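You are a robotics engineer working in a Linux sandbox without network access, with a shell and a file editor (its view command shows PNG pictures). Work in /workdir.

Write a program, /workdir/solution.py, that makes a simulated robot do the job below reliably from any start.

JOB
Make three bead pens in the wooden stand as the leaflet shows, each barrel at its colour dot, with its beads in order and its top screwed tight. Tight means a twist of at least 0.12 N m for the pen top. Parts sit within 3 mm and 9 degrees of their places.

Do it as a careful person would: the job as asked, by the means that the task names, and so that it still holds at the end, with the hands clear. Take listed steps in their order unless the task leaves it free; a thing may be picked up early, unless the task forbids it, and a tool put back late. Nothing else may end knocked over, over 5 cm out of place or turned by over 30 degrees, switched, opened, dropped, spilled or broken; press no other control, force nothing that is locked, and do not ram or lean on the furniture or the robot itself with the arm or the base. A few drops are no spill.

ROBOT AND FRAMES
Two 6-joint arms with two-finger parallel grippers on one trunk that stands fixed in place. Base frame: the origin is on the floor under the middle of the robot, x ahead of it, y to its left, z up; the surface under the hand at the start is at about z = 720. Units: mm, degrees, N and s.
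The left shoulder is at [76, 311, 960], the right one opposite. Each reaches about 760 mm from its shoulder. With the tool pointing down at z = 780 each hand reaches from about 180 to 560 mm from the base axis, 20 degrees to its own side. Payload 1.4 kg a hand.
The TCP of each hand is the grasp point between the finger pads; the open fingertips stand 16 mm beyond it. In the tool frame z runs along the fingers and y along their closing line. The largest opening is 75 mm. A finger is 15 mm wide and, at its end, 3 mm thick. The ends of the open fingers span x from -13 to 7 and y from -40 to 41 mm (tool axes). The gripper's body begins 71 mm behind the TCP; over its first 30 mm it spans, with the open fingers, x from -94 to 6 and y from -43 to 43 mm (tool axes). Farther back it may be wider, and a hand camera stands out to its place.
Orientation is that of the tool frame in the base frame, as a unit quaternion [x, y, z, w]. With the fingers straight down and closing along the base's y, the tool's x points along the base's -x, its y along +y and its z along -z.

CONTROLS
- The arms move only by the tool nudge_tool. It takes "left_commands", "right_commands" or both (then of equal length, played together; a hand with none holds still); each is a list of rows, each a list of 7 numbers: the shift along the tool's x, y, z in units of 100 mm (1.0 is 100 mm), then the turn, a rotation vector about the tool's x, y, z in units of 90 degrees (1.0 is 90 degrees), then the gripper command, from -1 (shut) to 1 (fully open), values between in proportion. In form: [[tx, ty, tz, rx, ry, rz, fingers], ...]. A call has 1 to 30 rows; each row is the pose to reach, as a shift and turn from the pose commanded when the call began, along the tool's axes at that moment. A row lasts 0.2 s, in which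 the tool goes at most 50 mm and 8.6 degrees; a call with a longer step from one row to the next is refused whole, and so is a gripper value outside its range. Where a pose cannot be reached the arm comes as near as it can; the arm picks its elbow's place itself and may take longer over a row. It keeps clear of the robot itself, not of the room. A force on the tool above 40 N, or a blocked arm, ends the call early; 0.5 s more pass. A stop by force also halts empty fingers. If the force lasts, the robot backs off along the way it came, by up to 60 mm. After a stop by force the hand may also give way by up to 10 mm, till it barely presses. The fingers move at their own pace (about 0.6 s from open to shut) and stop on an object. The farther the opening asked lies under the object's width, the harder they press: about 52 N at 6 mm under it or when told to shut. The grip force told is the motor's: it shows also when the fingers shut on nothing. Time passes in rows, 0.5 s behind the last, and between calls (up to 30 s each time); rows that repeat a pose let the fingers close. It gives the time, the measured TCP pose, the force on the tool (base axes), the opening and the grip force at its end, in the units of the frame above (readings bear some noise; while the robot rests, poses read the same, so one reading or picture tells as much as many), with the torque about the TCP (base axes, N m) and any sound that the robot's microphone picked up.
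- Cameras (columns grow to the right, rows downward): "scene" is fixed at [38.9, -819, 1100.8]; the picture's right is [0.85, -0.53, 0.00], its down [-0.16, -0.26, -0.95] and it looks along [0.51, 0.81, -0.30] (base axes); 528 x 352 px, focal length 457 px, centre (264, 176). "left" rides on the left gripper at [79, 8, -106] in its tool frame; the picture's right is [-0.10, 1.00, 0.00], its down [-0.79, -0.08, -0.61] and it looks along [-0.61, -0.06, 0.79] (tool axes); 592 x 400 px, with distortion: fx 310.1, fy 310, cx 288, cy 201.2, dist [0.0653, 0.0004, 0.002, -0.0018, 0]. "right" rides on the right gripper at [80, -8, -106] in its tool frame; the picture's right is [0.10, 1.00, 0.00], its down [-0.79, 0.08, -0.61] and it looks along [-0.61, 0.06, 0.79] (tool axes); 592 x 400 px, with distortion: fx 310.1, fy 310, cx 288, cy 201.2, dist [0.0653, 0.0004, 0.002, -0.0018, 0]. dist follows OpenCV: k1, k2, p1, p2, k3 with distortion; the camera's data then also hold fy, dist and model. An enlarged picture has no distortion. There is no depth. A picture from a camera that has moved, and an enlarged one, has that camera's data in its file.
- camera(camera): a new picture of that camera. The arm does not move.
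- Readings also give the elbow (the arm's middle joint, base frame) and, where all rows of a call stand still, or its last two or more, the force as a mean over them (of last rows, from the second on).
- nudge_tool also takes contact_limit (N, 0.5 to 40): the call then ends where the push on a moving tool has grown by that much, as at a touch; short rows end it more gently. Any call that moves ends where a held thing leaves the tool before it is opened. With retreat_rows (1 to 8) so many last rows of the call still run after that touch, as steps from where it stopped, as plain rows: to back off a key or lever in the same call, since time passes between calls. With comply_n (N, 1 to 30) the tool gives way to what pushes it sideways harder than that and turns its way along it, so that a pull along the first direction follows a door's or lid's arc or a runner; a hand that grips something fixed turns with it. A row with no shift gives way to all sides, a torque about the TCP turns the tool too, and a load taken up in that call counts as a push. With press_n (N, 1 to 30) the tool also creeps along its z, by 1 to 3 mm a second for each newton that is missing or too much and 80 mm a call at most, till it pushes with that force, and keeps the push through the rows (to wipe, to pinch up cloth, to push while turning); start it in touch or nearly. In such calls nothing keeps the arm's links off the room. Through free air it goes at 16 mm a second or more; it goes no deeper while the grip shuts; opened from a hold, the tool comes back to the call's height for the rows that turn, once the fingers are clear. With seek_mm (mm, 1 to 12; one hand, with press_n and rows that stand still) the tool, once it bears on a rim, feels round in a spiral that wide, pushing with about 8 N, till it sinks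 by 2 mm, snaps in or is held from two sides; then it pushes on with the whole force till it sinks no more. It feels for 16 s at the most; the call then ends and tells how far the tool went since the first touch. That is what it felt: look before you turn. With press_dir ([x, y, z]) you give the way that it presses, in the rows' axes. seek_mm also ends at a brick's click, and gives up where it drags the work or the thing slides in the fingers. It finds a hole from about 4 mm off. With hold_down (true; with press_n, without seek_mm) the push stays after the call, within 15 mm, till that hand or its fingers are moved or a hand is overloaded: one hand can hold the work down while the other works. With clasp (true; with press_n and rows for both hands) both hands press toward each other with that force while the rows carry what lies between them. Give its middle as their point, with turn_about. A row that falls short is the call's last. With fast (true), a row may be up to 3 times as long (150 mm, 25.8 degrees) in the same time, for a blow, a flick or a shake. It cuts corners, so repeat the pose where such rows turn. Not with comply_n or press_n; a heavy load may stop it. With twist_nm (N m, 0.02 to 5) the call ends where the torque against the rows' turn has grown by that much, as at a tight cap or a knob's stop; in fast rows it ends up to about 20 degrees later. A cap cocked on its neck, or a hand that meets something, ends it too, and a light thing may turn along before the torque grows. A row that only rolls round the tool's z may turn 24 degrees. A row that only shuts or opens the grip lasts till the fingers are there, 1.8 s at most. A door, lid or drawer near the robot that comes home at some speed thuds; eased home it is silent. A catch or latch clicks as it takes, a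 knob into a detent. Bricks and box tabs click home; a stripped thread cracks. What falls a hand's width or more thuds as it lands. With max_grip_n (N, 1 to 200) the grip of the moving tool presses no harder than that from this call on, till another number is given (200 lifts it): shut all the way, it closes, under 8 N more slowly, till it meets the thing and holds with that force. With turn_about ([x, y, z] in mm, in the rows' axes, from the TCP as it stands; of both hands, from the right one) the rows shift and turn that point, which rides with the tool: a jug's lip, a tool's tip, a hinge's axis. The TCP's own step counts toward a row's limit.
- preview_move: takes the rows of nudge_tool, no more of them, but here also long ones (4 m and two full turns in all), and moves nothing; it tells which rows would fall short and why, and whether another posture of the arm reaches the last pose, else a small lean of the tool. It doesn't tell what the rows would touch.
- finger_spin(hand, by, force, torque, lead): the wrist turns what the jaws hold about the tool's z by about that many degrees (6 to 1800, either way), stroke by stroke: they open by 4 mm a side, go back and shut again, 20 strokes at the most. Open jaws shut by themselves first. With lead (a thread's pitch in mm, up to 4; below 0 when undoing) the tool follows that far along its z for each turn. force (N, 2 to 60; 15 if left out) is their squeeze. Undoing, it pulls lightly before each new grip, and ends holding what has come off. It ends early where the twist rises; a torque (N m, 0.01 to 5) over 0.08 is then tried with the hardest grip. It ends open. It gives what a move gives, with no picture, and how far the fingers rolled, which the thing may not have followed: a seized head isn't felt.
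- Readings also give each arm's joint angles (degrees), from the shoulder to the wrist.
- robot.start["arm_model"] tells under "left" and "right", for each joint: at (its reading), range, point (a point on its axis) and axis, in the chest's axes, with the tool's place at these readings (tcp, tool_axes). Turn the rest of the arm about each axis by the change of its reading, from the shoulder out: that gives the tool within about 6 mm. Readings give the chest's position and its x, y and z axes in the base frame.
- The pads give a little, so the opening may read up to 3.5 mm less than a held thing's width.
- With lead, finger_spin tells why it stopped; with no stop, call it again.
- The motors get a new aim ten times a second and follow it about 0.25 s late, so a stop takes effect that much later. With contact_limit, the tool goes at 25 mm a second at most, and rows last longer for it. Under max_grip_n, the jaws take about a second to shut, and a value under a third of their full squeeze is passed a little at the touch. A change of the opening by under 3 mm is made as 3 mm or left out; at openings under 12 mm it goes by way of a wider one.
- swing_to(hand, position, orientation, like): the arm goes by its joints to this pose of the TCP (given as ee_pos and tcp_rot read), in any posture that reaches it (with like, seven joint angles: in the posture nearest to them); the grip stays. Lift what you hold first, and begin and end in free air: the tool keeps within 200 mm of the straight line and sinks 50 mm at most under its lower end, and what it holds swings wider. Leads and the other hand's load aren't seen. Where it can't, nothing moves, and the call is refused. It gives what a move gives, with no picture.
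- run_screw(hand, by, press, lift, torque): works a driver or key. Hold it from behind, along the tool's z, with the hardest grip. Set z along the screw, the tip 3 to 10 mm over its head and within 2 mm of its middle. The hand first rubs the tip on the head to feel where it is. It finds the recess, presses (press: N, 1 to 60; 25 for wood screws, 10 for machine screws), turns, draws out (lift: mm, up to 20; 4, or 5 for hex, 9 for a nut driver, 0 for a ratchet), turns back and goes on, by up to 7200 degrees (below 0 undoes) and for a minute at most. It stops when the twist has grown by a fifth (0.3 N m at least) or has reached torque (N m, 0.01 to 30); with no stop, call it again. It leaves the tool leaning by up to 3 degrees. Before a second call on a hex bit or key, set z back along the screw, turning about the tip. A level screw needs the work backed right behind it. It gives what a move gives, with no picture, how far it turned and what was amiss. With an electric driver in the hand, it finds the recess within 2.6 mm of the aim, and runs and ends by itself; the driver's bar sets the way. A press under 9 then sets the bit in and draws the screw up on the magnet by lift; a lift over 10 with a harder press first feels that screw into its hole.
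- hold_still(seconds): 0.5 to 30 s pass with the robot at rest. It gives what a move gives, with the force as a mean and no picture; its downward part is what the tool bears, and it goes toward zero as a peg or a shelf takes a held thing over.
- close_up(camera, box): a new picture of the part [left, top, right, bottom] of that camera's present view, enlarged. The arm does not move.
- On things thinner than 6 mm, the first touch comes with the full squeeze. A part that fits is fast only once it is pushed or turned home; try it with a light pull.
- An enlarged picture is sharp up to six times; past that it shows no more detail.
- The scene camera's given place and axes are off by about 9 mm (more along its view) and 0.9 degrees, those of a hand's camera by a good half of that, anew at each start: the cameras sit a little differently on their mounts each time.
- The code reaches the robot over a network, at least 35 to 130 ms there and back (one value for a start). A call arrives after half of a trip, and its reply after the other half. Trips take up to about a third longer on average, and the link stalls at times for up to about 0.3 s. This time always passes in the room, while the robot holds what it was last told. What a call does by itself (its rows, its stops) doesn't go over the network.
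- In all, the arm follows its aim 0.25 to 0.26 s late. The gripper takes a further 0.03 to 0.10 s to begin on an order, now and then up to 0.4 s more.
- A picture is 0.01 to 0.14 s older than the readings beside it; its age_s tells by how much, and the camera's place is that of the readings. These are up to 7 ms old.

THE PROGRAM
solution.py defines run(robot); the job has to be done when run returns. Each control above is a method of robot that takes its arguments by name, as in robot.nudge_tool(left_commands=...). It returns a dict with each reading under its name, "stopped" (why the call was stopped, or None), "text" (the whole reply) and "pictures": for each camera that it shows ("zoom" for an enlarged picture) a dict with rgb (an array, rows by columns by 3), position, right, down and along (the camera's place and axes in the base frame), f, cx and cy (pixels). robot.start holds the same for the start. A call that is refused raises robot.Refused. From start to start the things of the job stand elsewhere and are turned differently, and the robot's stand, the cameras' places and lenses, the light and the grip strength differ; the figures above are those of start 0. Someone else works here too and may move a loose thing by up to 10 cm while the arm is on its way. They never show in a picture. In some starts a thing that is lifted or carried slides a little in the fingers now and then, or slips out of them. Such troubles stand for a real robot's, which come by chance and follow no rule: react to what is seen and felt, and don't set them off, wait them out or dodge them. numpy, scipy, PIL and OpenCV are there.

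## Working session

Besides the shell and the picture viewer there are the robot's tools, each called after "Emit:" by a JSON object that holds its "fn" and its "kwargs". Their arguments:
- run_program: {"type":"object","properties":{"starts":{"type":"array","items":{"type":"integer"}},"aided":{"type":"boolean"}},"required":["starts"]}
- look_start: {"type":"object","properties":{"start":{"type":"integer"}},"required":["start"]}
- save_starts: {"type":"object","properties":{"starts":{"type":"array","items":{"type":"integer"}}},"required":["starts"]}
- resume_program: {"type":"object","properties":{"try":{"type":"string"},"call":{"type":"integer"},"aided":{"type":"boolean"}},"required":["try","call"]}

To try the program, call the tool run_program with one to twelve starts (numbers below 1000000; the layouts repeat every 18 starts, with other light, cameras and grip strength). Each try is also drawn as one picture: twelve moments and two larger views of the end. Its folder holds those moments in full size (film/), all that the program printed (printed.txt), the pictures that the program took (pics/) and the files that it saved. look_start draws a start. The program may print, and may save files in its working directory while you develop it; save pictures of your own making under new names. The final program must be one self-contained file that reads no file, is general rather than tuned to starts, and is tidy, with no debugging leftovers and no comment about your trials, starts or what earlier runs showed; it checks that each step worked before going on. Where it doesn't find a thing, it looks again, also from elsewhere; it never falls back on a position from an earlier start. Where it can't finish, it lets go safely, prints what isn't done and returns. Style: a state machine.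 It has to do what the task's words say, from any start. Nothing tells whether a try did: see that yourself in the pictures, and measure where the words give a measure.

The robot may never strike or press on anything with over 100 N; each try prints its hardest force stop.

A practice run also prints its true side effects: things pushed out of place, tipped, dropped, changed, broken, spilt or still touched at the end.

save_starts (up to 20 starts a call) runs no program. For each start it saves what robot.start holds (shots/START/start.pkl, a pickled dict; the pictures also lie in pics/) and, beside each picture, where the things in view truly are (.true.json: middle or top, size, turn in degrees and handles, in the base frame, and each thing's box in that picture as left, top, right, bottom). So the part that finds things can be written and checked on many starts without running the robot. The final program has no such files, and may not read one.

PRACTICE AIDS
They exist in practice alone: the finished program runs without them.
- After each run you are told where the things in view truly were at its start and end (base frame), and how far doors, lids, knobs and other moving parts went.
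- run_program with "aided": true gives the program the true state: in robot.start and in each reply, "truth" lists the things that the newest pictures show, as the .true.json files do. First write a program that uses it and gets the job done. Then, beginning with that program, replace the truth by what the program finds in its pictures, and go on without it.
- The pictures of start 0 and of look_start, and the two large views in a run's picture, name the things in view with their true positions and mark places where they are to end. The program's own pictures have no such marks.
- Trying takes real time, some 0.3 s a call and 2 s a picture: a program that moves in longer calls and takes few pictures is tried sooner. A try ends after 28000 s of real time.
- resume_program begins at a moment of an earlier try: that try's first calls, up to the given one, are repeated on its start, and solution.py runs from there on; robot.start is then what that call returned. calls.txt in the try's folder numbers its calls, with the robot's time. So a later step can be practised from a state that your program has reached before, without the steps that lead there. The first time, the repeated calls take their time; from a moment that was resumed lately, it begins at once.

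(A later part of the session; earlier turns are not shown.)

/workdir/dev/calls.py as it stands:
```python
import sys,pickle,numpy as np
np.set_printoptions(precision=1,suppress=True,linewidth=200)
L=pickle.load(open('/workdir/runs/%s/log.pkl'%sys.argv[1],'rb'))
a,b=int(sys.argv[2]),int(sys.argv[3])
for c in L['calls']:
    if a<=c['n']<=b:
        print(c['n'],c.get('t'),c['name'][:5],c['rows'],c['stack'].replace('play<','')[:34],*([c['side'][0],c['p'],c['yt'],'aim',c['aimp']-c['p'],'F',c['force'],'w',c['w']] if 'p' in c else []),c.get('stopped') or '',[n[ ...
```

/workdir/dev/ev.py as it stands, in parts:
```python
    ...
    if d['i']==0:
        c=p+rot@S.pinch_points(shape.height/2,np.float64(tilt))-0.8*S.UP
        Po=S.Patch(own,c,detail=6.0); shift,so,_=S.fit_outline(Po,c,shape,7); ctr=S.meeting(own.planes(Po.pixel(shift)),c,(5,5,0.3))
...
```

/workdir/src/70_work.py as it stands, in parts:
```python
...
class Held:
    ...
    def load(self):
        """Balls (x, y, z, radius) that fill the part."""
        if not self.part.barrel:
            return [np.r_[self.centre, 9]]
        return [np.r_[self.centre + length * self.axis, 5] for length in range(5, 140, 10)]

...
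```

View /tmp/m.png

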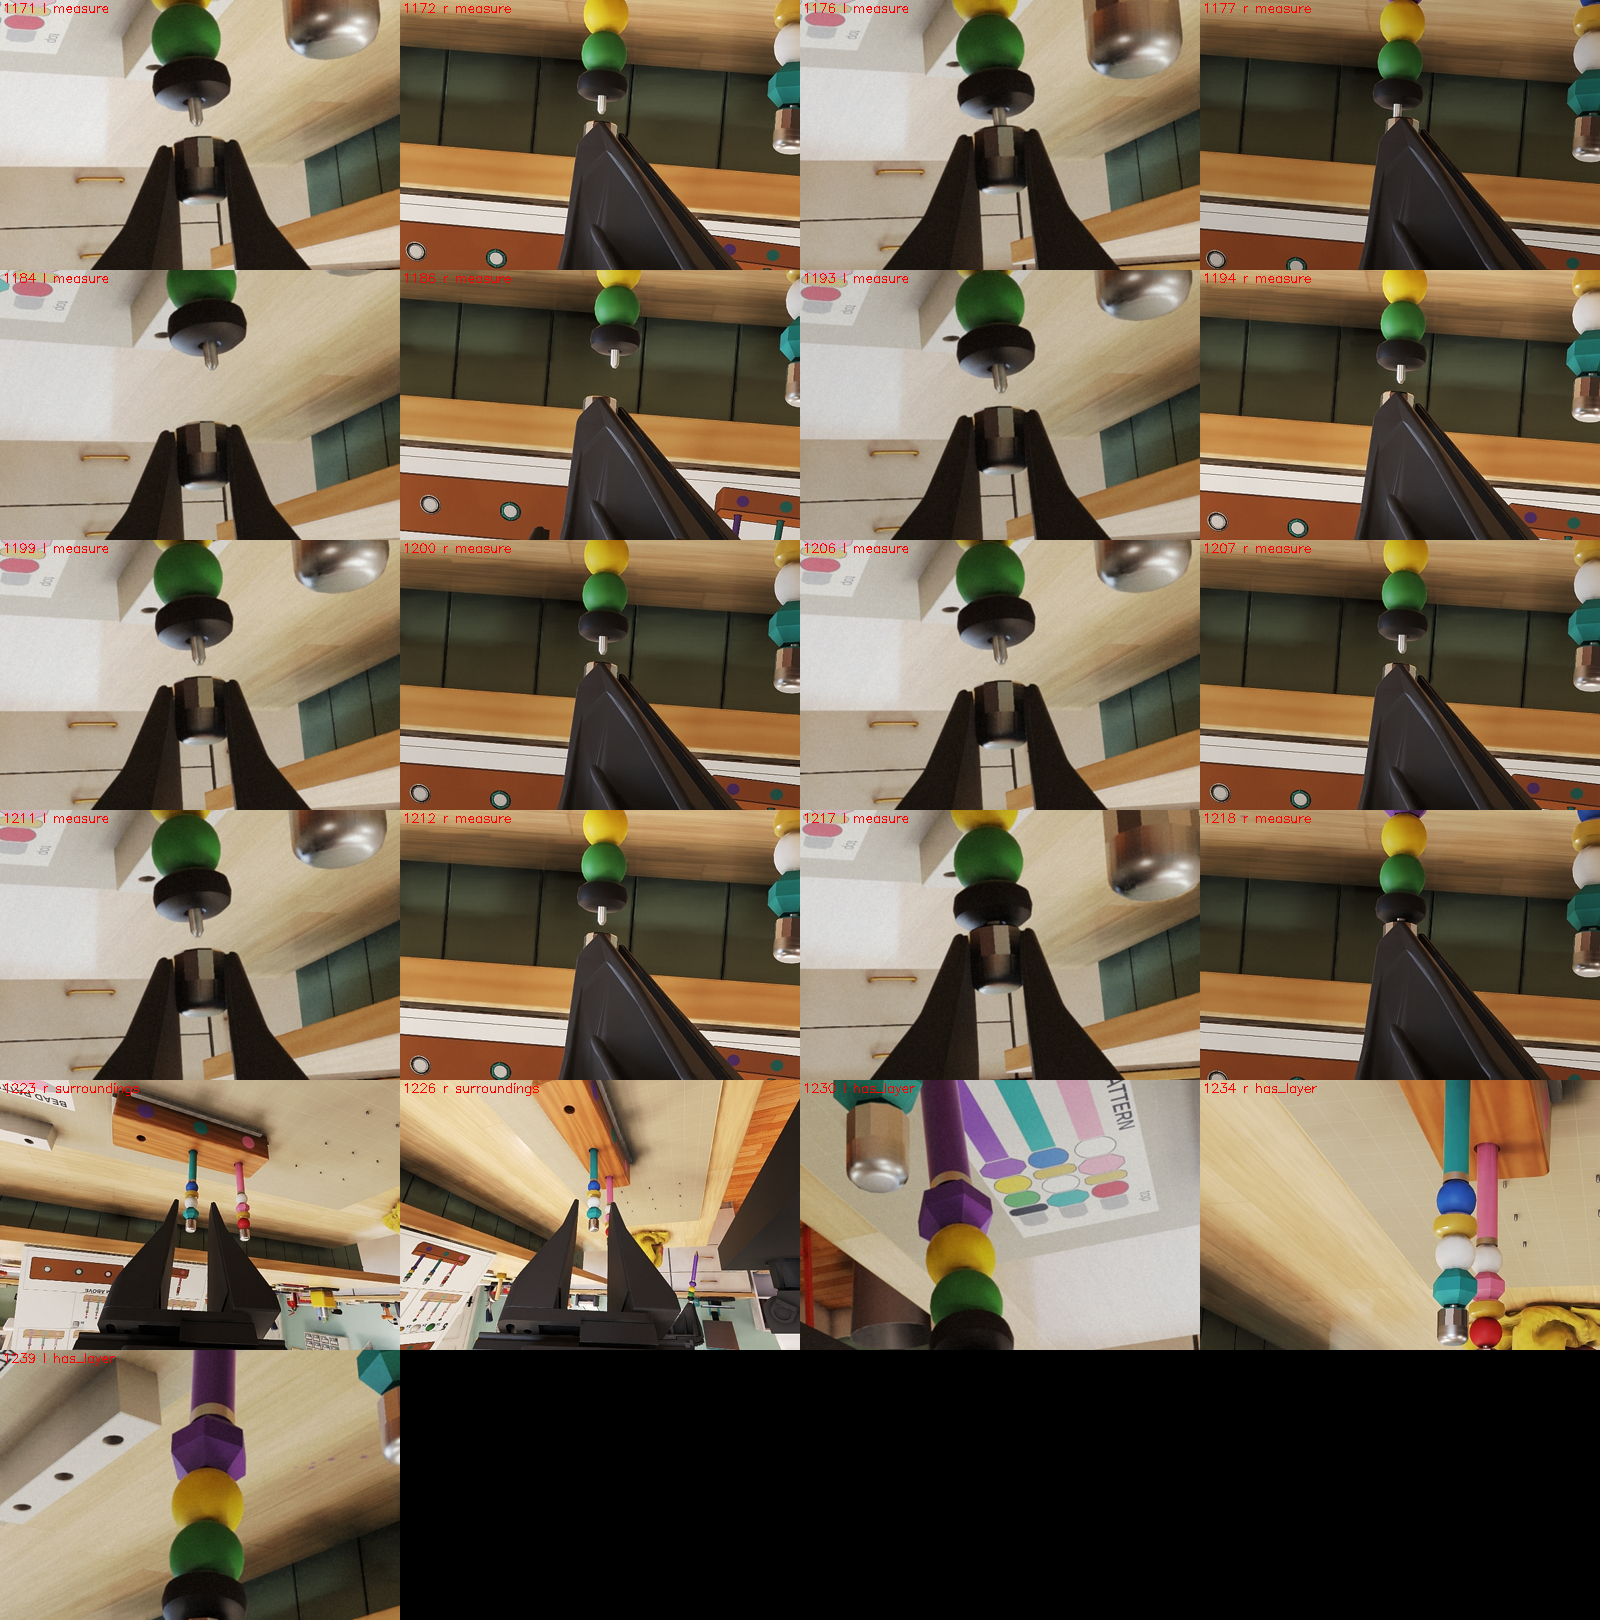

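```bash
cd /workdir; grep -n "TROUBLE" runs/041_start117/dbg.txt; sed -n '/STATE screw purple/,$p' runs/041_start117/dbg.txt | cut -c1-150 | grep -v "STATE \(recover\|leave\|inspect\|resume\|choose\)" | sed 's/np.float64//g' | head -190
```

```text
204: 461 TROUBLE the gold part does not go on the teal pen
296: 598 TROUBLE the gold part does not go on the pink pen
484: 902 TROUBLE the top part did not come between the fingers
571:1046 TROUBLE the top part did not come between the fingers
742:1662 TROUBLE the left hand has no room to turn
776:1801 TROUBLE the left hand has no room to turn
790:1827 TROUBLE the fingers did not close on the purple barrel
804:1850 TROUBLE the fingers did not close on the purple barrel
844:1990 TROUBLE the top of the purple pen does not get tight
876:2114 TROUBLE the top of the purple pen does not get tight
912:2244 TROUBLE the top of the purple pen does not get tight
934:2309 TROUBLE the left hand has no room to turn
948:2340 TROUBLE the fingers did not close on the purple barrel
962:2362 TROUBLE the fingers did not close on the purple barrel
1547 STATE screw purple None 2295.20
1548 merit [ 5.4  5.5  6.1  6.2  6.3  6.3  6.6  7.   7.3  7.3  7.7  7.8  8.5 10.1 11.  11.7 11.9 12.7 12.8 13.8 16.4 28.6]
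1548 stance right 100.00 40.00 -40.00 -100.00
1556 holder waist [ 6.7  4.4 -3.1] True [ 0.4  0.1 -0.8] 8.80 52.00 [-2.7 -0.5  1.4]
1561   top 0.86 [ 0.9 -1. ]
1565   top 0.78 [-1.2  0. ]
1569   top 0.88 [ 0.3 -1.5]
1569   centre [-0.5  2.2  0.2] [(0.2), (0.2), (0.0), (-0.7), (-0.4), (0.6)]
1583 stroke [ 0.1  0.1 -1.3] [-1.  -0.7  2.1] 60 M 0.08 w 21.1 [-6.7  2.4  0.7] -40.00 -100.00 []
1591 stroke [ 0.8 -0.6  1.5] [-0.2 -1.9  2.9] 61 M 0.09 w 21.1 [-7.   1.8 -0.9] -40.00 -100.00 []
1597 stroke [ 0.3 -0.1  0.5] [-0.3 -0.9  4.1] 60 M 0.09 w 21.1 [-7.6  2.3 -1.2] -40.00 -100.00 []
1601 stroke [-0.1 -0.3 -0.3] [ 1.2 -1.8 -1. ] 60 M 0.07 w 11.2 [-6.   1.  -0.5] -40.00 -100.00 []
1605 stroke [ 1.4 -0.6 -0. ] [ 1.9 -2.3 -0.7] 60 M 0.10 w 10.9 [-6.8  1.3 -0.6] -40.00 -100.00 []
1609 stroke [-1.6  0.4  1.5] [ 2.1 -0.7  0.8] 60 M 0.12 w 11.2 [-6.3  1.4 -0.6] -40.00 -100.00 []
1613 stroke [-0.5 -0.8  1. ] [ 1.3 -1.1  0.1] 60 M 0.11 w 11.2 [-6.3  0.8  0.2] -40.00 -100.00 []
1617 stroke [-1.  -0.7 -0.1] [ 0.8 -0.3 -0.4] 60 M 0.10 w 10.9 [-6.3  0.8  0.1] -40.00 -100.00 []
1621 stroke [0.5 0.2 0.4] [ 2.  -0.8 -0.4] 60 M 0.10 w 11.2 [-6.1  1.7 -1.1] -40.00 -100.00 []
1625 stroke [0.1 1.4 0.3] [ 1.9 -0.2 -0.2] 60 M 0.12 w 11.2 [-5.8  1.5 -0.4] -40.00 -100.00 []
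1629 stroke [-1.3 -0.6 -0.6] [ 1.4 -0.6 -1.1] 60 M 0.08 w 10.9 [-4.2  1.1  0.6] -40.00 -100.00 []
1633 stroke [ 1.1 -1.1  1.2] [ 0.6 -1.5  0.7] 60 M 0.11 w 11.2 [-6.   1.3 -0.4] -40.00 -100.00 []
1637 stroke [ 0.5 -0.   0.3] [ 1.2 -1.1 -0.4] 60 M 0.10 w 11.2 [-5.   1.1 -0.1] -40.00 -100.00 []
1645 stroke [-0.4  0.7  1.1] [ 1.1 -1.5  1.1] 60 M 0.09 w 10.9 [-5.7  0.9  0.2] -40.00 -100.00 []
1651 stroke [-1.5 -0.3 -1.4] [ 1.5  0.6 -1.4] 61 M 0.13 w 11.2 [-6.5  0.8  0. ] -40.00 -100.00 []
1655 stroke [ 0.6 -1.4 -0.4] [ 0.6 -1.4 -0.5] 60 M 0.05 w 11.2 [-6.4  2.   0.2] -40.00 -100.00 []
1659 stroke [0.9 1.8 0.2] [ 1.1  0.5 -0.3] 60 M 0.11 w 10.9 [-5.2  0.8  0.1] -40.00 -100.00 []
1662 TROUBLE the left hand has no room to turn
1677 pen moved pink [-0.2  0.6 -0. ]
1677 pen moved teal [ 4.8 -2.7 -0. ]
1677 pen moved purple [ 3.8  0.8 -0. ]
1680 check top 0.68 [-0.9 -3.8] gap 0.10
1680 STATE screw purple None 2516.20
1681 merit [ 5.4  5.5  6.1  6.2  6.3  6.3  6.6  7.   7.3  7.3  7.7  7.8  8.5 10.1 10.6 11.  11.9 12.7 12.8 13.8 16.4 28.6]
1681 stance right 90.00 45.00 -40.00 -100.00
1691 holder waist [ 5.3  6.1 -3.2] True [-0.   0.1 -0.4] 8.80 51.90 [-0.9 -0.3  0.2]
1696   top 0.85 [ 1.6 -2.8]
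1700   top 0.82 [-2.  -1.8]
1704   top 0.86 [ 0.  -3.3]
1704   centre [-0.8  3.7 -1.3] [(0.1), (0.2), (0.0), (-0.6), (-0.2), (0.5)]
1718 stroke [-0.7  0.2 -0.8] [-1.  -0.8  1.1] 60 M 0.07 w 21.1 [-5.8  0.7 -1.4] -40.00 -100.00 []
1724 stroke [-0.2 -0.9  0.4] [-1.6 -0.6  0.3] 60 M 0.10 w 21.1 [-6.8  1.6  0.1] -40.00 -100.00 []
1728 stroke [-1.2 -1.6 -0.2] [-1.2 -1.2  0.3] 60 M 0.06 w 21.1 [-7.4  1.  -1.4] -40.00 -100.00 []
1732 stroke [ 0.7 -0.8  0.5] [ 0.8 -2.4 -0.5] 60 M 0.10 w 11.2 [-7.1  0.3  0.1] -40.00 -100.00 []
1738 stroke [-0.3  0.1 -0.7] [ 1.4 -1.4 -1.1] 60 M 0.06 w 11.2 [-6.1  0.4 -0.9] -40.00 -100.00 []
1742 stroke [ 0.7 -0.4  1.4] [ 1.5 -1.7  0.5] 60 M 0.10 w 10.9 [-6.7  0.8  0. ] -40.00 -100.00 []
1746 stroke [0.3 0.5 0.9] [ 2.1 -0.9  0.3] 60 M 0.07 w 11.2 [-6.2  1.5 -0.2] -40.00 -100.00 []
1762 stroke [ 0.1 -0.2 -1.4] [ 1.5 -0.6 -1.5] 60 M 0.11 w 11.2 [-6.7  0.8  0.4] -40.00 -100.00 []
1766 stroke [ 0.3  0.  -0.1] [ 1.5 -1.1 -0.4] 60 M 0.07 w 10.9 [-3.8  0.3 -0.6] -40.00 -100.00 []
1770 stroke [-0.2 -0.3  0.8] [ 1.8 -0.1 -0.1] 60 M 0.12 w 11.2 [-5.7 -0.3  0.2] -40.00 -100.00 []
1774 stroke [ 0.1 -0.  -0.4] [ 1.6 -0.3 -1. ] 60 M 0.12 w 11.2 [-5.6  1.7 -0.4] -40.00 -100.00 []
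1780 stroke [-0.3  0.6 -0.2] [ 1.1  0.7 -0.9] 60 M 0.12 w 10.9 [-5.4  1.1 -0.8] -40.00 -100.00 []
1784 stroke [ 0.2 -0.6  0.1] [ 0.7  0.2 -0.3] 60 M 0.16 w 10.9 [-5.   0.6  0.4] -40.00 -100.00 []
1788 stroke [ 0.4  1.1 -1.2] [ 1.5  0.3 -1. ] 60 M 0.14 w 11.2 [-5.3  1.   0. ] -40.00 -100.00 []
1794 stroke [-0.9  0.6  1.2] [0.5 1.4 0.7] 60 M 0.22 w 11.2 [-5.5  1.3  0.1] -40.00 -100.00 []
1798 stroke [ 0.3 -1.7 -0.8] [-0.  -0.3 -1. ] 45 M 0.14 w 11.2 [-4.5  0.3  0.3] -55.00 -100.00 []
1801 TROUBLE the left hand has no room to turn
1815 pen moved pink [-1.4  1.  -0. ]
1815 pen moved teal [-0.8  0.6 -0. ]
1815 pen moved purple [-1.3  2.2 -0. ]
1818 check top 0.73 [ 0.2 -3.4] gap 0.11
1818 STATE screw purple None 2735.50
1819 merit [ 5.4  5.5  6.1  6.2  6.3  6.3  6.6  7.   7.3  7.3  7.7  7.8  8.5 10.1 10.6 11.  11.9 12.7 12.8 13.8 16.4 28.6]
1819 stance right 70.00 45.00 -40.00 -100.00
1827 holder waist [ 2.6  0.  -2.2] True [-0.3 -0.1 -0.3] 0.00 35.60 [-0.3  0.3  0.7]
1827 TROUBLE the fingers did not close on the purple barrel
1836 pen moved pink [-0.3  2.6 -0. ]
1836 pen moved teal [-0.2  2.  -0. ]
1836 pen moved purple [ 4.1  1.8 -0. ]
1839 check top 0.65 [-6.4 -2.7] gap 0.11
1839 STATE screw purple None 2782.60
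1840 merit [ 5.4  5.5  6.1  6.2  6.3  6.3  6.6  7.   7.3  7.3  7.7  7.8  8.5 10.1 10.6 11.  11.9 12.7 12.8 13.8 16.4 28.6]
1840 stance right 80.00 45.00 -50.00 -100.00
1850 holder waist [ 6.8  2.1 -3.6] True [-0.9 -0.3 -0.1] 0.00 40.20 [-0.5  0.3  0.4]
1850 TROUBLE the fingers did not close on the purple barrel
1859 pen moved pink [-0.6  4.2 -0. ]
1859 pen moved teal [-0.3  3.6 -0. ]
1859 pen moved purple [ 2.3  5.  -0. ]
1862 check top 0.72 [ 2.4 -3.4] gap 0.12
1862 STATE screw purple None 2832.00
1863 merit [ 5.3  5.4  5.8  6.2  6.3  6.4  6.5  6.8  7.3  7.5  7.6  8.7  9.7 10.3 12.1 12.6 13.  13.2 15.5 16.9 28.6]
1863 stance right 100.00 45.00 -40.00 -100.00
1874 holder waist [ 4.8  6.9 -2.7] True [0.1 0.  1.1] 8.80 52.20 [ 2.8  0.5 -0.6]
1879   top 0.83 [ 1.4 -3. ]
1883   top 0.71 [-0.8 -1.7]
1887   top 0.89 [ 0.4 -3.5]
1887   centre [-0.8  2.2 -2. ] [(0.0), (0.4), (-0.1), (-1.0), (-0.2), (0.7)]
1895 stroke [-0.2 -1.3 -0.7] [-1.1 -0.4  2.3] 60 M 0.11 w 21.1 [-5.3  1.5 -0.3] -40.00 -100.00 []
1899 stroke [1.2 0.2 0.2] [-1.1 -2.1  1.9] 60 M 0.10 w 21.1 [-8.   1.6 -0.1] -40.00 -100.00 []
1903 stroke [ 1.2 -0.1  0.4] [-1.2 -1.8  2.4] 60 M 0.07 w 21.1 [-6.7  1.2  0.1] -40.00 -100.00 []
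1909 stroke [ 1.2 -0.7  0.7] [ 1.  -3.2 -0.4] 60 M 0.22 w 11.2 [-5.8  0.4 -1. ] -40.00 -100.00 []
1914 stroke [-0.5 -1.6  0.8] [ 1.4 -0.5  0.5] 45 M 0.01 w 11.2 [-1.4  0.6 -0.2] -55.00 -97.48 []
1918 stroke [-0.9 -0.4  1.3] [-0.7 -0.8  0.8] 43 M 0.08 w 10.9 [-6.4  0.9 -0.4] -55.00 -97.48 []
1922 stroke [-0.1 -1.5  0. ] [-0.6 -1.9  0.2] 43 M 0.10 w 11.2 [-7.1  1.1  0.3] -55.00 -97.48 []
1930 stroke [ 0.4 -0.1 -0.4] [ 0.2 -1.5 -0.8] 43 M 0.06 w 11.2 [-5.1  0.4 -0.8] -55.00 -97.48 []
1936 stroke [-0.5 -0.3 -0.3] [ 0.8 -0.7 -0.8] 43 M 0.07 w 11.2 [-4.9  1.  -0.4] -55.00 -97.48 []
1940 stroke [-0.1  0.1  0.2] [-0.3 -0.7  1.8] 43 M 0.07 w 11.2 [-5.3  1.7 -0.8] -55.00 -97.48 []
1944 stroke [-0.5  1.6 -1.3] [ 0.2 -0.2 -0.1] 43 M 0.07 w 11.2 [-5.3  1.4 -0.5] -55.00 -97.48 []
1948 stroke [ 0.9 -1.   1. ] [ 0.2 -1.8  2. ] 43 M 0.08 w 11.2 [-6.4 -0.1 -1.1] -55.00 -97.48 []
1952 stroke [-1.   0.1 -0.2] [-0.3 -0.1 -0.2] 43 M 0.08 w 11.2 [-5.7  1.1 -0.6] -55.00 -97.48 []
1956 stroke [ 1.4 -0.4  0.2] [ 0.6 -1.6 -0.5] 43 M 0.04 w 11.2 [-6.   1.5  0.4] -55.00 -97.48 []
1960 stroke [ 0.  -0.3  0.7] [ 0.1 -1.7  0.4] 43 M 0.08 w 10.9 [-5.6  0.5 -1. ] -55.00 -97.48 []
1964 stroke [-0.3  0.5 -1. ] [-0.4 -0.5 -0.3] 43 M 0.10 w 11.2 [-5.9  1.9 -0.4] -55.00 -97.48 []
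1968 stroke [0.2 0.7 1. ] [ 0.6 -0.6  0.5] 42 M 0.09 w 11.2 [-6.2  0.6 -0.1] -55.00 -97.48 []
1972 stroke [ 0.1  0.9 -0.7] [ 0.9 -1.   0.1] 43 M 0.06 w 11.2 [-5.5  1.1 -1.3] -55.00 -97.48 []
1976 stroke [ 0.9 -0.9  0.5] [-0.  -2.1  0.5] 42 M 0.04 w 11.2 [-5.9  0.8 -0.8] -55.00 -97.48 []
1980 stroke [0.7 0.3 0.8] [ 1.3 -0.6  0.7] 43 M 0.09 w 11.2 [-6.4  1.3 -0.5] -55.00 -97.48 []
1984 stroke [ 0.2  0.7 -0.6] [-0.7 -1.4  1.2] 43 M 0.08 w 10.9 [-6.2  0.7  1.3] -55.00 -97.48 []
1990 stroke [ 0.6 -0.3 -0.3] [-0.1 -2.2  0.1] 43 M 0.06 w 11.2 [-4.7  1.  -1.7] -55.00 -97.48 []
1990 TROUBLE the top of the purple pen does not get tight
2004 pen moved pink [-0.8  7.1 -0. ]
2004 pen moved teal [-3.4 10.3 -0. ]
2004 pen moved purple [-3.5  4.1 -0. ]
2007 check top 0.65 [ 0.4 -2.2] gap 0.10
2007 STATE screw purple None 3068.40
2008 merit [ 5.3  5.4  5.8  6.3  6.3  6.3  6.5  6.6  7.   7.   7.3  8.1  8.5 10.3 10.4 11.2 12.5 12.8 12.9 13.  16.5 28.3]
2008 stance right 90.00 45.00 -40.00 -100.00
2024 holder waist [ 6.4  0.9 -2.5] True [-0.1 -0.3 -0.1] 8.80 52.50 [-0.8 -0.6  0.6]
2029   top 0.83 [ 1.7 -2.4]
2033   top 0.76 [ 0.8 -1.4]
2037   top 0.81 [ 1.6 -2.8]
2037   centre [-1.6  0.8 -1.9] [(0.1), (0.5), (-0.1), (-1.0), (-0.3), (0.6)]
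2051 stroke [ 1.  -0.5  0.4] [-2.3 -1.6  2.1] 60 M 0.10 w 21.1 [-7.   0.  -0.7] -40.00 -100.00 []
2055 stroke [1.5 0.2 0.3] [-1.8 -0.6  0.3] 60 M 0.12 w 21.1 [-5.8  0.2 -1.1] -40.00 -100.00 []
2059 stroke [-1.4 -0.1 -0.4] [-0.9 -1.4  0.3] 60 M 0.07 w 21.1 [-5.9  0.9 -0.7] -40.00 -100.00 []
2064 stroke [1.  0.7 1.5] [6.1 0.1 1.7] 40 M -0.02 w 10.9 [ 0.  -0.2  0.6] -40.00 -76.63 []
2068 stroke [-1.   0.4 -0.6] [ 0.5  1.4 -1. ] 36 M 0.10 w 10.5 [-3.8  2.1 -1.2] -40.00 -76.63 []
2072 stroke [ 0.8  0.4 -1.1] [ 1.8  1.3 -1.4] 37 M 0.15 w 11.2 [-5.   1.  -0.1] -40.00 -76.63 []
2076 stroke [-0.2 -1.9  0.7] [ 0.  -1.6 -0. ] 36 M 0.11 w 11.2 [-5.1  0.3 -0.4] -40.00 -76.63 []
2080 stroke [-1.2 -0.8  0.9] [ 1.1 -0.9  0.4] 37 M 0.13 w 10.9 [-5.2  0.8  0.2] -40.00 -76.63 []
2084 stroke [ 1.3 -0.7  1.4] [ 1.7 -1.7  0.9] 36 M 0.09 w 11.2 [-4.2  0.2  0.1] -40.00 -76.63 []
2088 stroke [-0.9  1.2  0.2] [1.9 0.  0.4] 37 M 0.08 w 10.9 [-4.9  1.5 -0.1] -40.00 -76.63 []
2092 stroke [-1.5  1.1 -1. ] [ 1.2  1.7 -0.1] 37 M 0.10 w 10.9 [-4.8  1.6 -0.5] -40.00 -76.63 []
2096 stroke [ 1.4 -0.6 -0. ] [ 0.5  0.3 -0.6] 37 M 0.08 w 11.2 [-3.7  1.2 -0.3] -40.00 -76.63 []
2110 stroke [-0.1 -0.2  0.4] [0.4 1.  1.3] 37 M 0.09 w 11.2 [-4.2  1.4  1.1] -40.00 -76.63 []
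2114 stroke [1.4 0.2 1.5] [2.1 0.4 1.8] 37 M 0.08 w 11.2 [-5.4  2.   0.7] -40.00 -76.63 []
2114 TROUBLE the top of the purple pen does not get tight
2128 pen moved pink [ 0.6  3.5 -0. ]
2128 pen moved teal [ 0.9  3.5 -0. ]
2128 pen moved purple [ 1.8  1.5 -0. ]
2131 check top 0.65 [ 0.2 -1.7] gap 0.10
2131 STATE screw purple None 3259.90
2132 merit [ 5.3  5.4  5.8  6.3  6.3  6.3  6.5  6.6  7.   7.   7.3  8.1  8.5 10.3 10.4 11.2 12.5 12.8 12.9 13.  16.5 28.3]
2132 stance right 80.00 45.00 -50.00 -100.00
2142 holder waist [ 6.3  1.9 -2.4] True [ 0.1 -0.3 -0.5] 8.80 52.00 [0.  0.1 0.4]
2147   top 0.82 [-0.1 -1.8]
2151   top 0.63 [ 1.1 -0.9]
2155   top 0.81 [ 0.7 -2.3]
2155   centre [-0.3 -1.3 -2.3] [(0.1), (0.2), (-0.1), (-0.9), (-0.2), (0.7)]
2165 stroke [-0.8 -0.6  1.1] [-2.3 -2.4  2.5] 50 M 0.06 w 21.1 [-6.2  0.6  0.3] -50.00 -100.00 []
2171 stroke [-0.2 -0.3 -1.6] [-3.7 -3.3  0.6] 50 M 0.09 w 21.1 [-5.1  0.6 -1. ] -50.00 -100.00 []
2175 stroke [ 0.4  0.3 -0.1] [-2.6 -1.8  1.5] 50 M 0.08 w 21.1 [-6.1  1.6  0.1] -50.00 -100.00 []
2180 stroke [ 0.4 -0.2  0.8] [ 3.2 -0.4 -0.4] 31 M 0.01 w 10.9 [-2.5  1.5 -0.4] -50.00 -77.89 []
2184 stroke [-0.2  0.7 -0.8] [ 1.5  0.9 -0.7] 28 M 0.09 w 10.9 [-4.3  1.9 -0.1] -50.00 -77.89 []
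2190 stroke [-0.8  0.5 -0.4] [ 2.5  1.8 -0.8] 28 M 0.09 w 11.2 [-5.4  1.  -0.8] -50.00 -77.89 []
2194 stroke [-0.2 -0.7  0.7] [ 1.6 -1.   0.1] 28 M 0.10 w 10.9 [-4.4  0.5 -0.1] -50.00 -77.89 []
2198 stroke [-0.4 -0.9  1.2] [ 1.  -0.4  0.6] 28 M 0.04 w 11.2 [-4.7  1.4  0.4] -50.00 -77.89 []
2202 stroke [-0.8  0.3 -0.6] [ 1.9 -0.1 -0.7] 27 M 0.07 w 10.9 [-4.5  1.6  0.3] -50.00 -77.89 []
2206 stroke [0.1 0.3 0.3] [1.6 0.7 0.1] 28 M 0.11 w 11.2 [-5.1  1.5  0.8] -50.00 -77.89 []
2210 stroke [ 0.3 -0.5 -0.5] [1.1 0.2 0.1] 28 M 0.08 w 10.9 [-4.5  1.8 -0.9] -50.00 -77.89 []
2214 stroke [-0.9 -1.3  0.5] [ 1.4 -0.9  0.2] 28 M 0.05 w 11.2 [-3.9  2.1  0. ] -50.00 -77.89 []
2218 stroke [ 0.7  0.5 -0.6] [0.6 0.1 0.4] 28 M 0.10 w 10.9 [-4.8  1.6 -0.5] -50.00 -77.89 []
2222 stroke [-1.1  0.5  0.3] [1.2 0.6 0.4] 28 M 0.08 w 11.2 [-3.8  0.7 -0.3] -50.00 -77.89 []
2226 stroke [ 0.3 -1.7  0.4] [ 0.2 -0.2  0.3] 28 M 0.13 w 10.9 [-4.5  1.  -0.3] -50.00 -77.89 []
2230 stroke [-0.6  0.6  0.4] [1.  0.2 0.1] 28 M 0.12 w 11.2 [-4.1  1.3  0.4] -50.00 -77.89 []
2240 stroke [-0.5  0.2 -0.5] [ 0.2 -1.  -0.5] 28 M 0.10 w 10.9 [-4.2  1.9 -0.2] -50.00 -77.89 []
2244 stroke [ 0.6 -0.3  1. ] [ 1.2 -0.4  0.6] 28 M 0.09 w 11.2 [-4.1  0.5  0.3] -50.00 -77.89 []
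2244 TROUBLE the top of the purple pen does not get tight
2258 pen moved pink [ 2.4  8.1 -0. ]
2258 pen moved teal [ 1.5  7.4 -0. ]
2258 pen moved purple [ 1.4  4.7 -0. ]
2261 check top 0.74 [-1.1 -3.2] gap 0.12
2261 STATE screw purple None 3451.50
2262 merit [ 5.3  6.   6.   6.3  6.3  6.5  6.6  6.7  6.8  7.   7.   7.3  8.1  8.5 10.3 10.4 12.5 12.8 12.9 13.  16.5 28.3]
2262 stance right 50.00 35.00 -50.00 -90.00
2269 holder waist [ 3.9  4.5 -2.5] True [ 0.8 -0.3 -0.9] 8.50 52.10 [-0.7  0.6 -0.4]
2274   top 0.69 [-1.8 -3.3]
2278   top 0.72 [-2.6 -0.7]
2282   top 0.72 [-2.4 -2.8]
2282   centre [ 2.1  2.  -1.8] [(-0.0), (0.7), (-0.2), (-1.1), (-0.1), (0.5)]
2290 stroke [-0.4 -1.2 -0.4] [ 0.1 -2.2  2.7] 40 M 0.02 w 21.1 [-4.9  1.2  0.9] -50.00 -90.00 []
2296 stroke [ 0.8 -1.  -1.1] [-0.3 -2.6  1.6] 40 M 0.05 w 21.1 [-6.6  1.4 -0.1] -50.00 -90.00 []
2300 stroke [-0.7 -0.3  1. ] [-1.4 -1.7  0.4] 40 M 0.07 w 21.1 [-6.3  1.5 -0.3] -50.00 -90.00 []
2304 stroke [ 1.2 -0.3  0.7] [ 2.3  1.8 -0.5] 40 M 0.08 w 11.2 [-4.7  2.1  0.4] -50.00 -90.00 []
2309 TROUBLE the left hand has no room to turn
2323 pen moved pink [3.6 4.  0. ]
2323 pen moved teal [ 6.2  3.9 -0. ]
2323 pen moved purple [ 6.1  9.4 -0. ]
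2326 check top 0.65 [ 1.1 -1.8] gap 0.14
2326 STATE screw purple None 3552.40
2327 merit [ 5.3  5.6  5.7  6.1  6.3  6.4  6.7  6.9  7.3  7.3  7.6  9.   9.1  9.2 10.7 10.8 13.3 14.  14.6 15.6 17.5 28.4]
2327 stance right 100.00 40.00 -40.00 -100.00
```

```bash
cd /workdir/dev; for s in 110 111 117 119 122 123 124; do for n in $(grep "no room to turn" ../runs/041_start$s/dbg.txt | awk '{print $1}'); do echo "== $s $n"; python3 calls.py 041_start$s $((n-4)) $n | cut -c1-250; done; done
```

```text
== 110 1081
1077 1685.6 nudge 8 follow<pivot<stroke<tighten r [399.3  31.  879.4] [30.6 14.6] aim [ 1.7 -0.3  8.5] F [4.1 5.9 1.3] w 20.9  
1078 None previ 6 allowed<trim<settle<stroke  ['every row is in reach']
1079 1687.5 nudge 6 trim<settle<stroke<tighten r [401.2  29.7 881.9] [28.7 15.1] aim [2.3 0.2 1.5] F [1.  0.1 0.6] w 20.9  
1080 None previ 6 allowed<trim<settle<stroke  ['every row is in reach']
1081 1689.4 nudge 6 trim<settle<stroke<tighten r [400.5  29.9 882.6] [27.7 15.1] aim [2.6 0.4 1.6] F [2.4 2.6 0.9] w 20.9  
== 111 2153
2149 3371.9 nudge 2 trim<settle<hover<tighten r [360.6 -54.3 907.8] [14.6  0.2] aim [ 3.2 -0.1 -4.3] F [-4.2 -3.4 -1.3] w 21.1  
2150 None previ 11 allowed<follow<pivot<stroke  ['right hand would fall short: row 3 (row 3: the arm would meet the other arm; short by 24.0 mm and 5.0 degrees;']
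2151 3373.4 nudge 4 follow<pivot<stroke<tighten r [360.5 -54.3 907.8] [14.6  0.2] aim [ 3.2 -0.1 -4.3] F [-3.  -3.8 -0.8] w 21.1  
2152 None previ 6 allowed<trim<settle<stroke  ['right hand would fall short: row 1, 2, 3, 4, 5, 6 (row 1: the arm would meet the other arm; short by 25.0 mm a']
2153 3374.5 nudge 2 trim<settle<stroke<tighten r [360.6 -54.2 907.8] [14.6  0.3] aim [ 3.2 -0.2 -4.3] F [-3.5 -3.3 -0.3] w 21.1  
== 117 1662
1658 None previ 14 allowed<follow<pivot<stroke  ['every row is in reach']
1659 2479.0 nudge 14 follow<pivot<stroke<tighten l [505.9  39.7 883.4] [-100.    39.8] aim [-5.9  0.7 -3.6] F [-5.2  0.8  0.1] w 10.9  
1660 None previ 14 allowed<follow<pivot<stroke  ['every row is in reach']
1661 2480.5 nudge 14 follow<pivot<stroke<tighten l [506.5  39.5 884.1] [-100.1   39.8] aim [-7.9 -4.   9.1] F [2.1 0.1 0.6] w 21.1  ["left hand out of reach, approached as far as the arm can: row 1 (row 1: the arm can't take that pose from this"]
1662 2481.2 swing 0 resync<follow<pivot<stroke l [506.5  39.5 884.1] [-100.1   39.8] aim [-2.   0.5  2.4] F [ 1.8 -1.2  0.1] w 21.1  
== 117 1801
1797 None previ 12 allowed<follow<pivot<stroke  ['every row is in reach']
1798 2699.8 nudge 12 follow<pivot<stroke<tighten l [504.8  41.1 880.8] [-100.    44.9] aim [-5.3 -1.  -1.9] F [-4.5  0.3  0.3] w 11.2  
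1799 None previ 12 allowed<follow<pivot<stroke  ['every row is in reach']
1800 2701.2 nudge 12 follow<pivot<stroke<tighten l [505.4  40.9 881.5] [-100.1   44.9] aim [-5.9 -2.5  9.4] F [ 2.5 -1.   1. ] w 21.1  ["left hand out of reach, approached as far as the arm can: row 1 (row 1: the arm can't take that pose from this"]
1801 2702.0 swing 0 resync<follow<pivot<stroke l [503.4  41.7 881.7] [-100.1   44.8] aim [-0.1 -1.5  2.2] F [-5.   1.1 -0.2] w 21.1  
== 117 2309
2305 None previ 11 allowed<follow<pivot<stroke  ['every row is in reach']
2306 3518.5 nudge 11 follow<pivot<stroke<tighten l [508.6  49.5 884.4] [-89.7  35.1] aim [-7.9 -6.9  9.7] F [-0.2 -0.1 -0.1] w 21.1 stopped in row 1 (right hand): the held thing left the tool; the commanded pose is now the measured one ['stopped in r
2307 3519.3 swing 0 resync<follow<pivot<stroke l [508.1  49.7 884.1] [-89.7  35.1] aim [ 1.1 -0.9  2.7] F [-3.9  2.2 -0.5] w 21.1  
2308 None previ 6 allowed<trim<settle<stroke  ['every row is in reach']
2309 3521.1 nudge 6 trim<settle<stroke<tighten l [503.9  48.3 883.6] [-91.4  35.7] aim [ 0.2 -1.8  3. ] F [-0.6  0.6 -0.8] w 21.1  
== 119 1739
1735 None previ 12 allowed<follow<pivot<stroke  ['every row is in reach']
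1736 2901.1 nudge 12 follow<pivot<stroke<tighten l [371.6  58.  881.9] [2.2 0. ] aim [3.5 5.2 9.5] F [ 1.5 -1.   0.6] w 21.1  ["left hand out of reach, approached as far as the arm can: row 1 (row 1: the arm can't take that pose from this"]
1737 2901.9 swing 0 resync<follow<pivot<stroke l [371.8  57.8 883.6] [2.2 0. ] aim [ 1.5 -0.2  2. ] F [-2.   1.4 -0.6] w 21.1  
1738 None previ 6 allowed<trim<settle<stroke  ['every row is in reach']
1739 2903.9 nudge 6 trim<settle<stroke<tighten l [368.7  60.3 883.5] [-0.2 -1.2] aim [ 3.5 -0.   2.1] F [-2.6  1.4 -1.2] w 21.1  
== 122 1660
1656 None previ 12 allowed<follow<pivot<stroke  ['every row is in reach']
1657 2552.0 nudge 12 follow<pivot<stroke<tighten r [ 469.  -117.7  882.6] [-18.9   5. ] aim [2.7 1.8 9.2] F [6.2 1.3 1.2] w 11.1  
1658 None previ 12 allowed<follow<pivot<stroke  ['every row is in reach']
1659 2553.6 nudge 12 follow<pivot<stroke<tighten r [ 469.1 -118.   882.6] [-19.   5.] aim [ 3.3  6.1 -3.4] F [ 0.6 -0.2  0.6] w 21.1  ["right hand out of reach, approached as far as the arm can: row 1 (row 1: the arm can't take that pose from thi"]
1660 2554.4 swing 0 resync<follow<pivot<stroke r [ 469.3 -118.   882.7] [-19.   5.] aim [0.9 3.6 3.6] F [-0.4 -0.3  0.2] w 21.1  
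== 122 1733
1729 None previ 12 allowed<follow<pivot<stroke  ['every row is in reach']
1730 2679.7 nudge 12 follow<pivot<stroke<tighten r [ 467.9 -118.5  882.2] [-38.2   5.8] aim [ 2.3 -2.8  8.7] F [3.9 2.  0.7] w 11.1  
1731 None previ 12 allowed<follow<pivot<stroke  ['every row is in reach']
1732 2681.1 nudge 12 follow<pivot<stroke<tighten r [ 468.  -118.7  882.1] [-38.2   5.8] aim [-2.2  4.2 -4.9] F [-0.7 -0.2 -0.2] w 21.1  ["right hand out of reach, approached as far as the arm can: row 1 (row 1: the arm can't take that pose from thi"]
1733 2681.9 swing 0 resync<follow<pivot<stroke r [ 468.  -118.7  882.1] [-38.2   5.8] aim [0.5 0.2 2.2] F [ 1.4  0.4 -0.4] w 21.1  
== 123 1370
1366 1897.2 nudge 6 trim<settle<stroke<tighten l [556.2  66.2 882.3] [ 0.8 38.9] aim [  1.7 -30.7   1.3] F [1.3 1.6 2.1] w 20.8  
1367 None previ 6 allowed<trim<settle<stroke  ['every row is in reach']
1368 1899.0 nudge 6 trim<settle<stroke<tighten l [556.8  65.6 882.5] [ 0.6 39. ] aim [  1.2 -33.4   1.7] F [1.  2.3 1.9] w 20.8  
1369 None previ 6 allowed<trim<settle<stroke  ['every row is in reach']
1370 1900.8 nudge 6 trim<settle<stroke<tighten l [557.   65.1 882.5] [ 0.6 39.1] aim [  1.2 -36.    2.5] F [1.9 2.4 1.8] w 20.7  
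== 123 1728
1724 2310.5 nudge 3 trim<settle<stroke<tighten r [574.3  49.7 872.4] [79.5 54.4] aim [ 1.9 -0.4 -3.6] F [-3.1 -1.8 -0.2] w 21.1  
1725 None previ 3 allowed<trim<settle<stroke  ['every row is in reach']
1726 2311.7 nudge 3 trim<settle<stroke<tighten r [573.1  49.3 871.8] [79.6 54.3] aim [ 3.  0. -3.] F [2.2 1.9 1.3] w 21.1  
1727 None previ 3 allowed<trim<settle<stroke  ['every row is in reach']
1728 2312.9 nudge 3 trim<settle<stroke<tighten r [573.2  49.6 871.3] [79.6 54.5] aim [ 2.8 -0.2 -1.3] F [4.1 1.3 0.1] w 21.1  
== 124 1759
1755 2718.6 nudge 6 trim<settle<stroke<tighten l [ 496.6 -173.8  887.1] [-40.3  56. ] aim [ -2.1  -0.3 -12.5] F [-2.3  2.8  1.1] w 21.0  
1756 None previ 4 allowed<trim<settle<stroke  ['every row is in reach']
1757 2720.2 nudge 4 trim<settle<stroke<tighten l [ 494.7 -170.8  868.2] [-40.1  54.1] aim [ 0.1 -3.4 11.8] F [-2.2  2.2 -1.2] w 21.0  
1758 None previ 6 allowed<trim<settle<stroke  ['every row is in reach']
1759 2722.2 nudge 6 trim<settle<stroke<tighten l [ 495.3 -173.1  871.9] [-40.4  54.6] aim [ 0.5 -2.9 19.7] F [ 3.2 -2.9 -1.6] w 21.0  
```

```bash
cd /workdir/dev; python3 - <<'EOF'
import pickle,glob
for f in sorted(glob.glob('/workdir/runs/04[01]_*/log.pkl')):
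    L=pickle.load(open(f,'rb'))
    for c in L['calls']:
        for n in c.get('notes',[]):
            if 'out of reach' in n: print(f[14:26],c['n'],c['stack'][:40],n[:330])
EOF
```

```text
040_start102 1869 play<trim<settle<stroke<tighten right hand out of reach, approached as far as the arm can: row 1 (row 1: the arm would meet the other arm; short by 3.0 mm and 0.0 degrees)
040_start102 2038 play<trim<settle<stroke<tighten right hand out of reach, approached as far as the arm can: row 1 (row 1: the arm would meet the other arm; short by 4.0 mm and 1.0 degrees)
040_start90/ 244 play<follow<travel<thread<place right hand out of reach, approached as far as the arm can: row 6 (row 6: the arm would meet the robot's body; short by 7.0 mm and 0.0 degrees)
040_start93/ 253 play<follow<travel<reach_for<fetch right hand out of reach, approached as far as the arm can: row 16 (row 16: the arm would meet the robot's body; short by 10.0 mm and 0.0 degrees)
040_start93/ 674 play<follow<travel<thread<place right hand out of reach, approached as far as the arm can: row 6 (row 6: the arm would meet the robot's body; short by 9.0 mm and 0.0 degrees)
041_start111 1127 play<trim<settle<hover<straddle left hand out of reach, approached as far as the arm can: row 1 (row 1: the arm would meet the robot's body; short by 5.0 mm and 1.0 degrees)
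041_start116 364 play<follow<travel<thread<place left hand out of reach, approached as far as the arm can: row 5 (row 5: the arm would meet the robot's body; short by 24.0 mm and 0.0 degrees)
041_start116 366 play<follow<travel<thread<place left hand out of reach, approached as far as the arm can: row 1 (row 1: the arm would meet the robot's body; short by 16.0 mm and 0.0 degrees)
041_start117 1661 play<follow<pivot<stroke<tighten left hand out of reach, approached as far as the arm can: row 1 (row 1: the arm can't take that pose from this posture; short by 0.0 mm and 3.0 degrees)
041_start117 1800 play<follow<pivot<stroke<tighten left hand out of reach, approached as far as the arm can: row 1 (row 1: the arm can't take that pose from this posture; short by 0.0 mm and 3.0 degrees)
041_start119 1736 play<follow<pivot<stroke<tighten left hand out of reach, approached as far as the arm can: row 1 (row 1: the arm can't take that pose from this posture; short by 0.0 mm and 3.0 degrees)
041_start122 1659 play<follow<pivot<stroke<tighten right hand out of reach, approached as far as the arm can: row 1 (row 1: the arm can't take that pose from this posture; short by 0.0 mm and 3.0 degrees)
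041_start122 1732 play<follow<pivot<stroke<tighten right hand out of reach, approached as far as the arm can: row 1 (row 1: the arm can't take that pose from this posture; short by 0.0 mm and 3.0 degrees)
```

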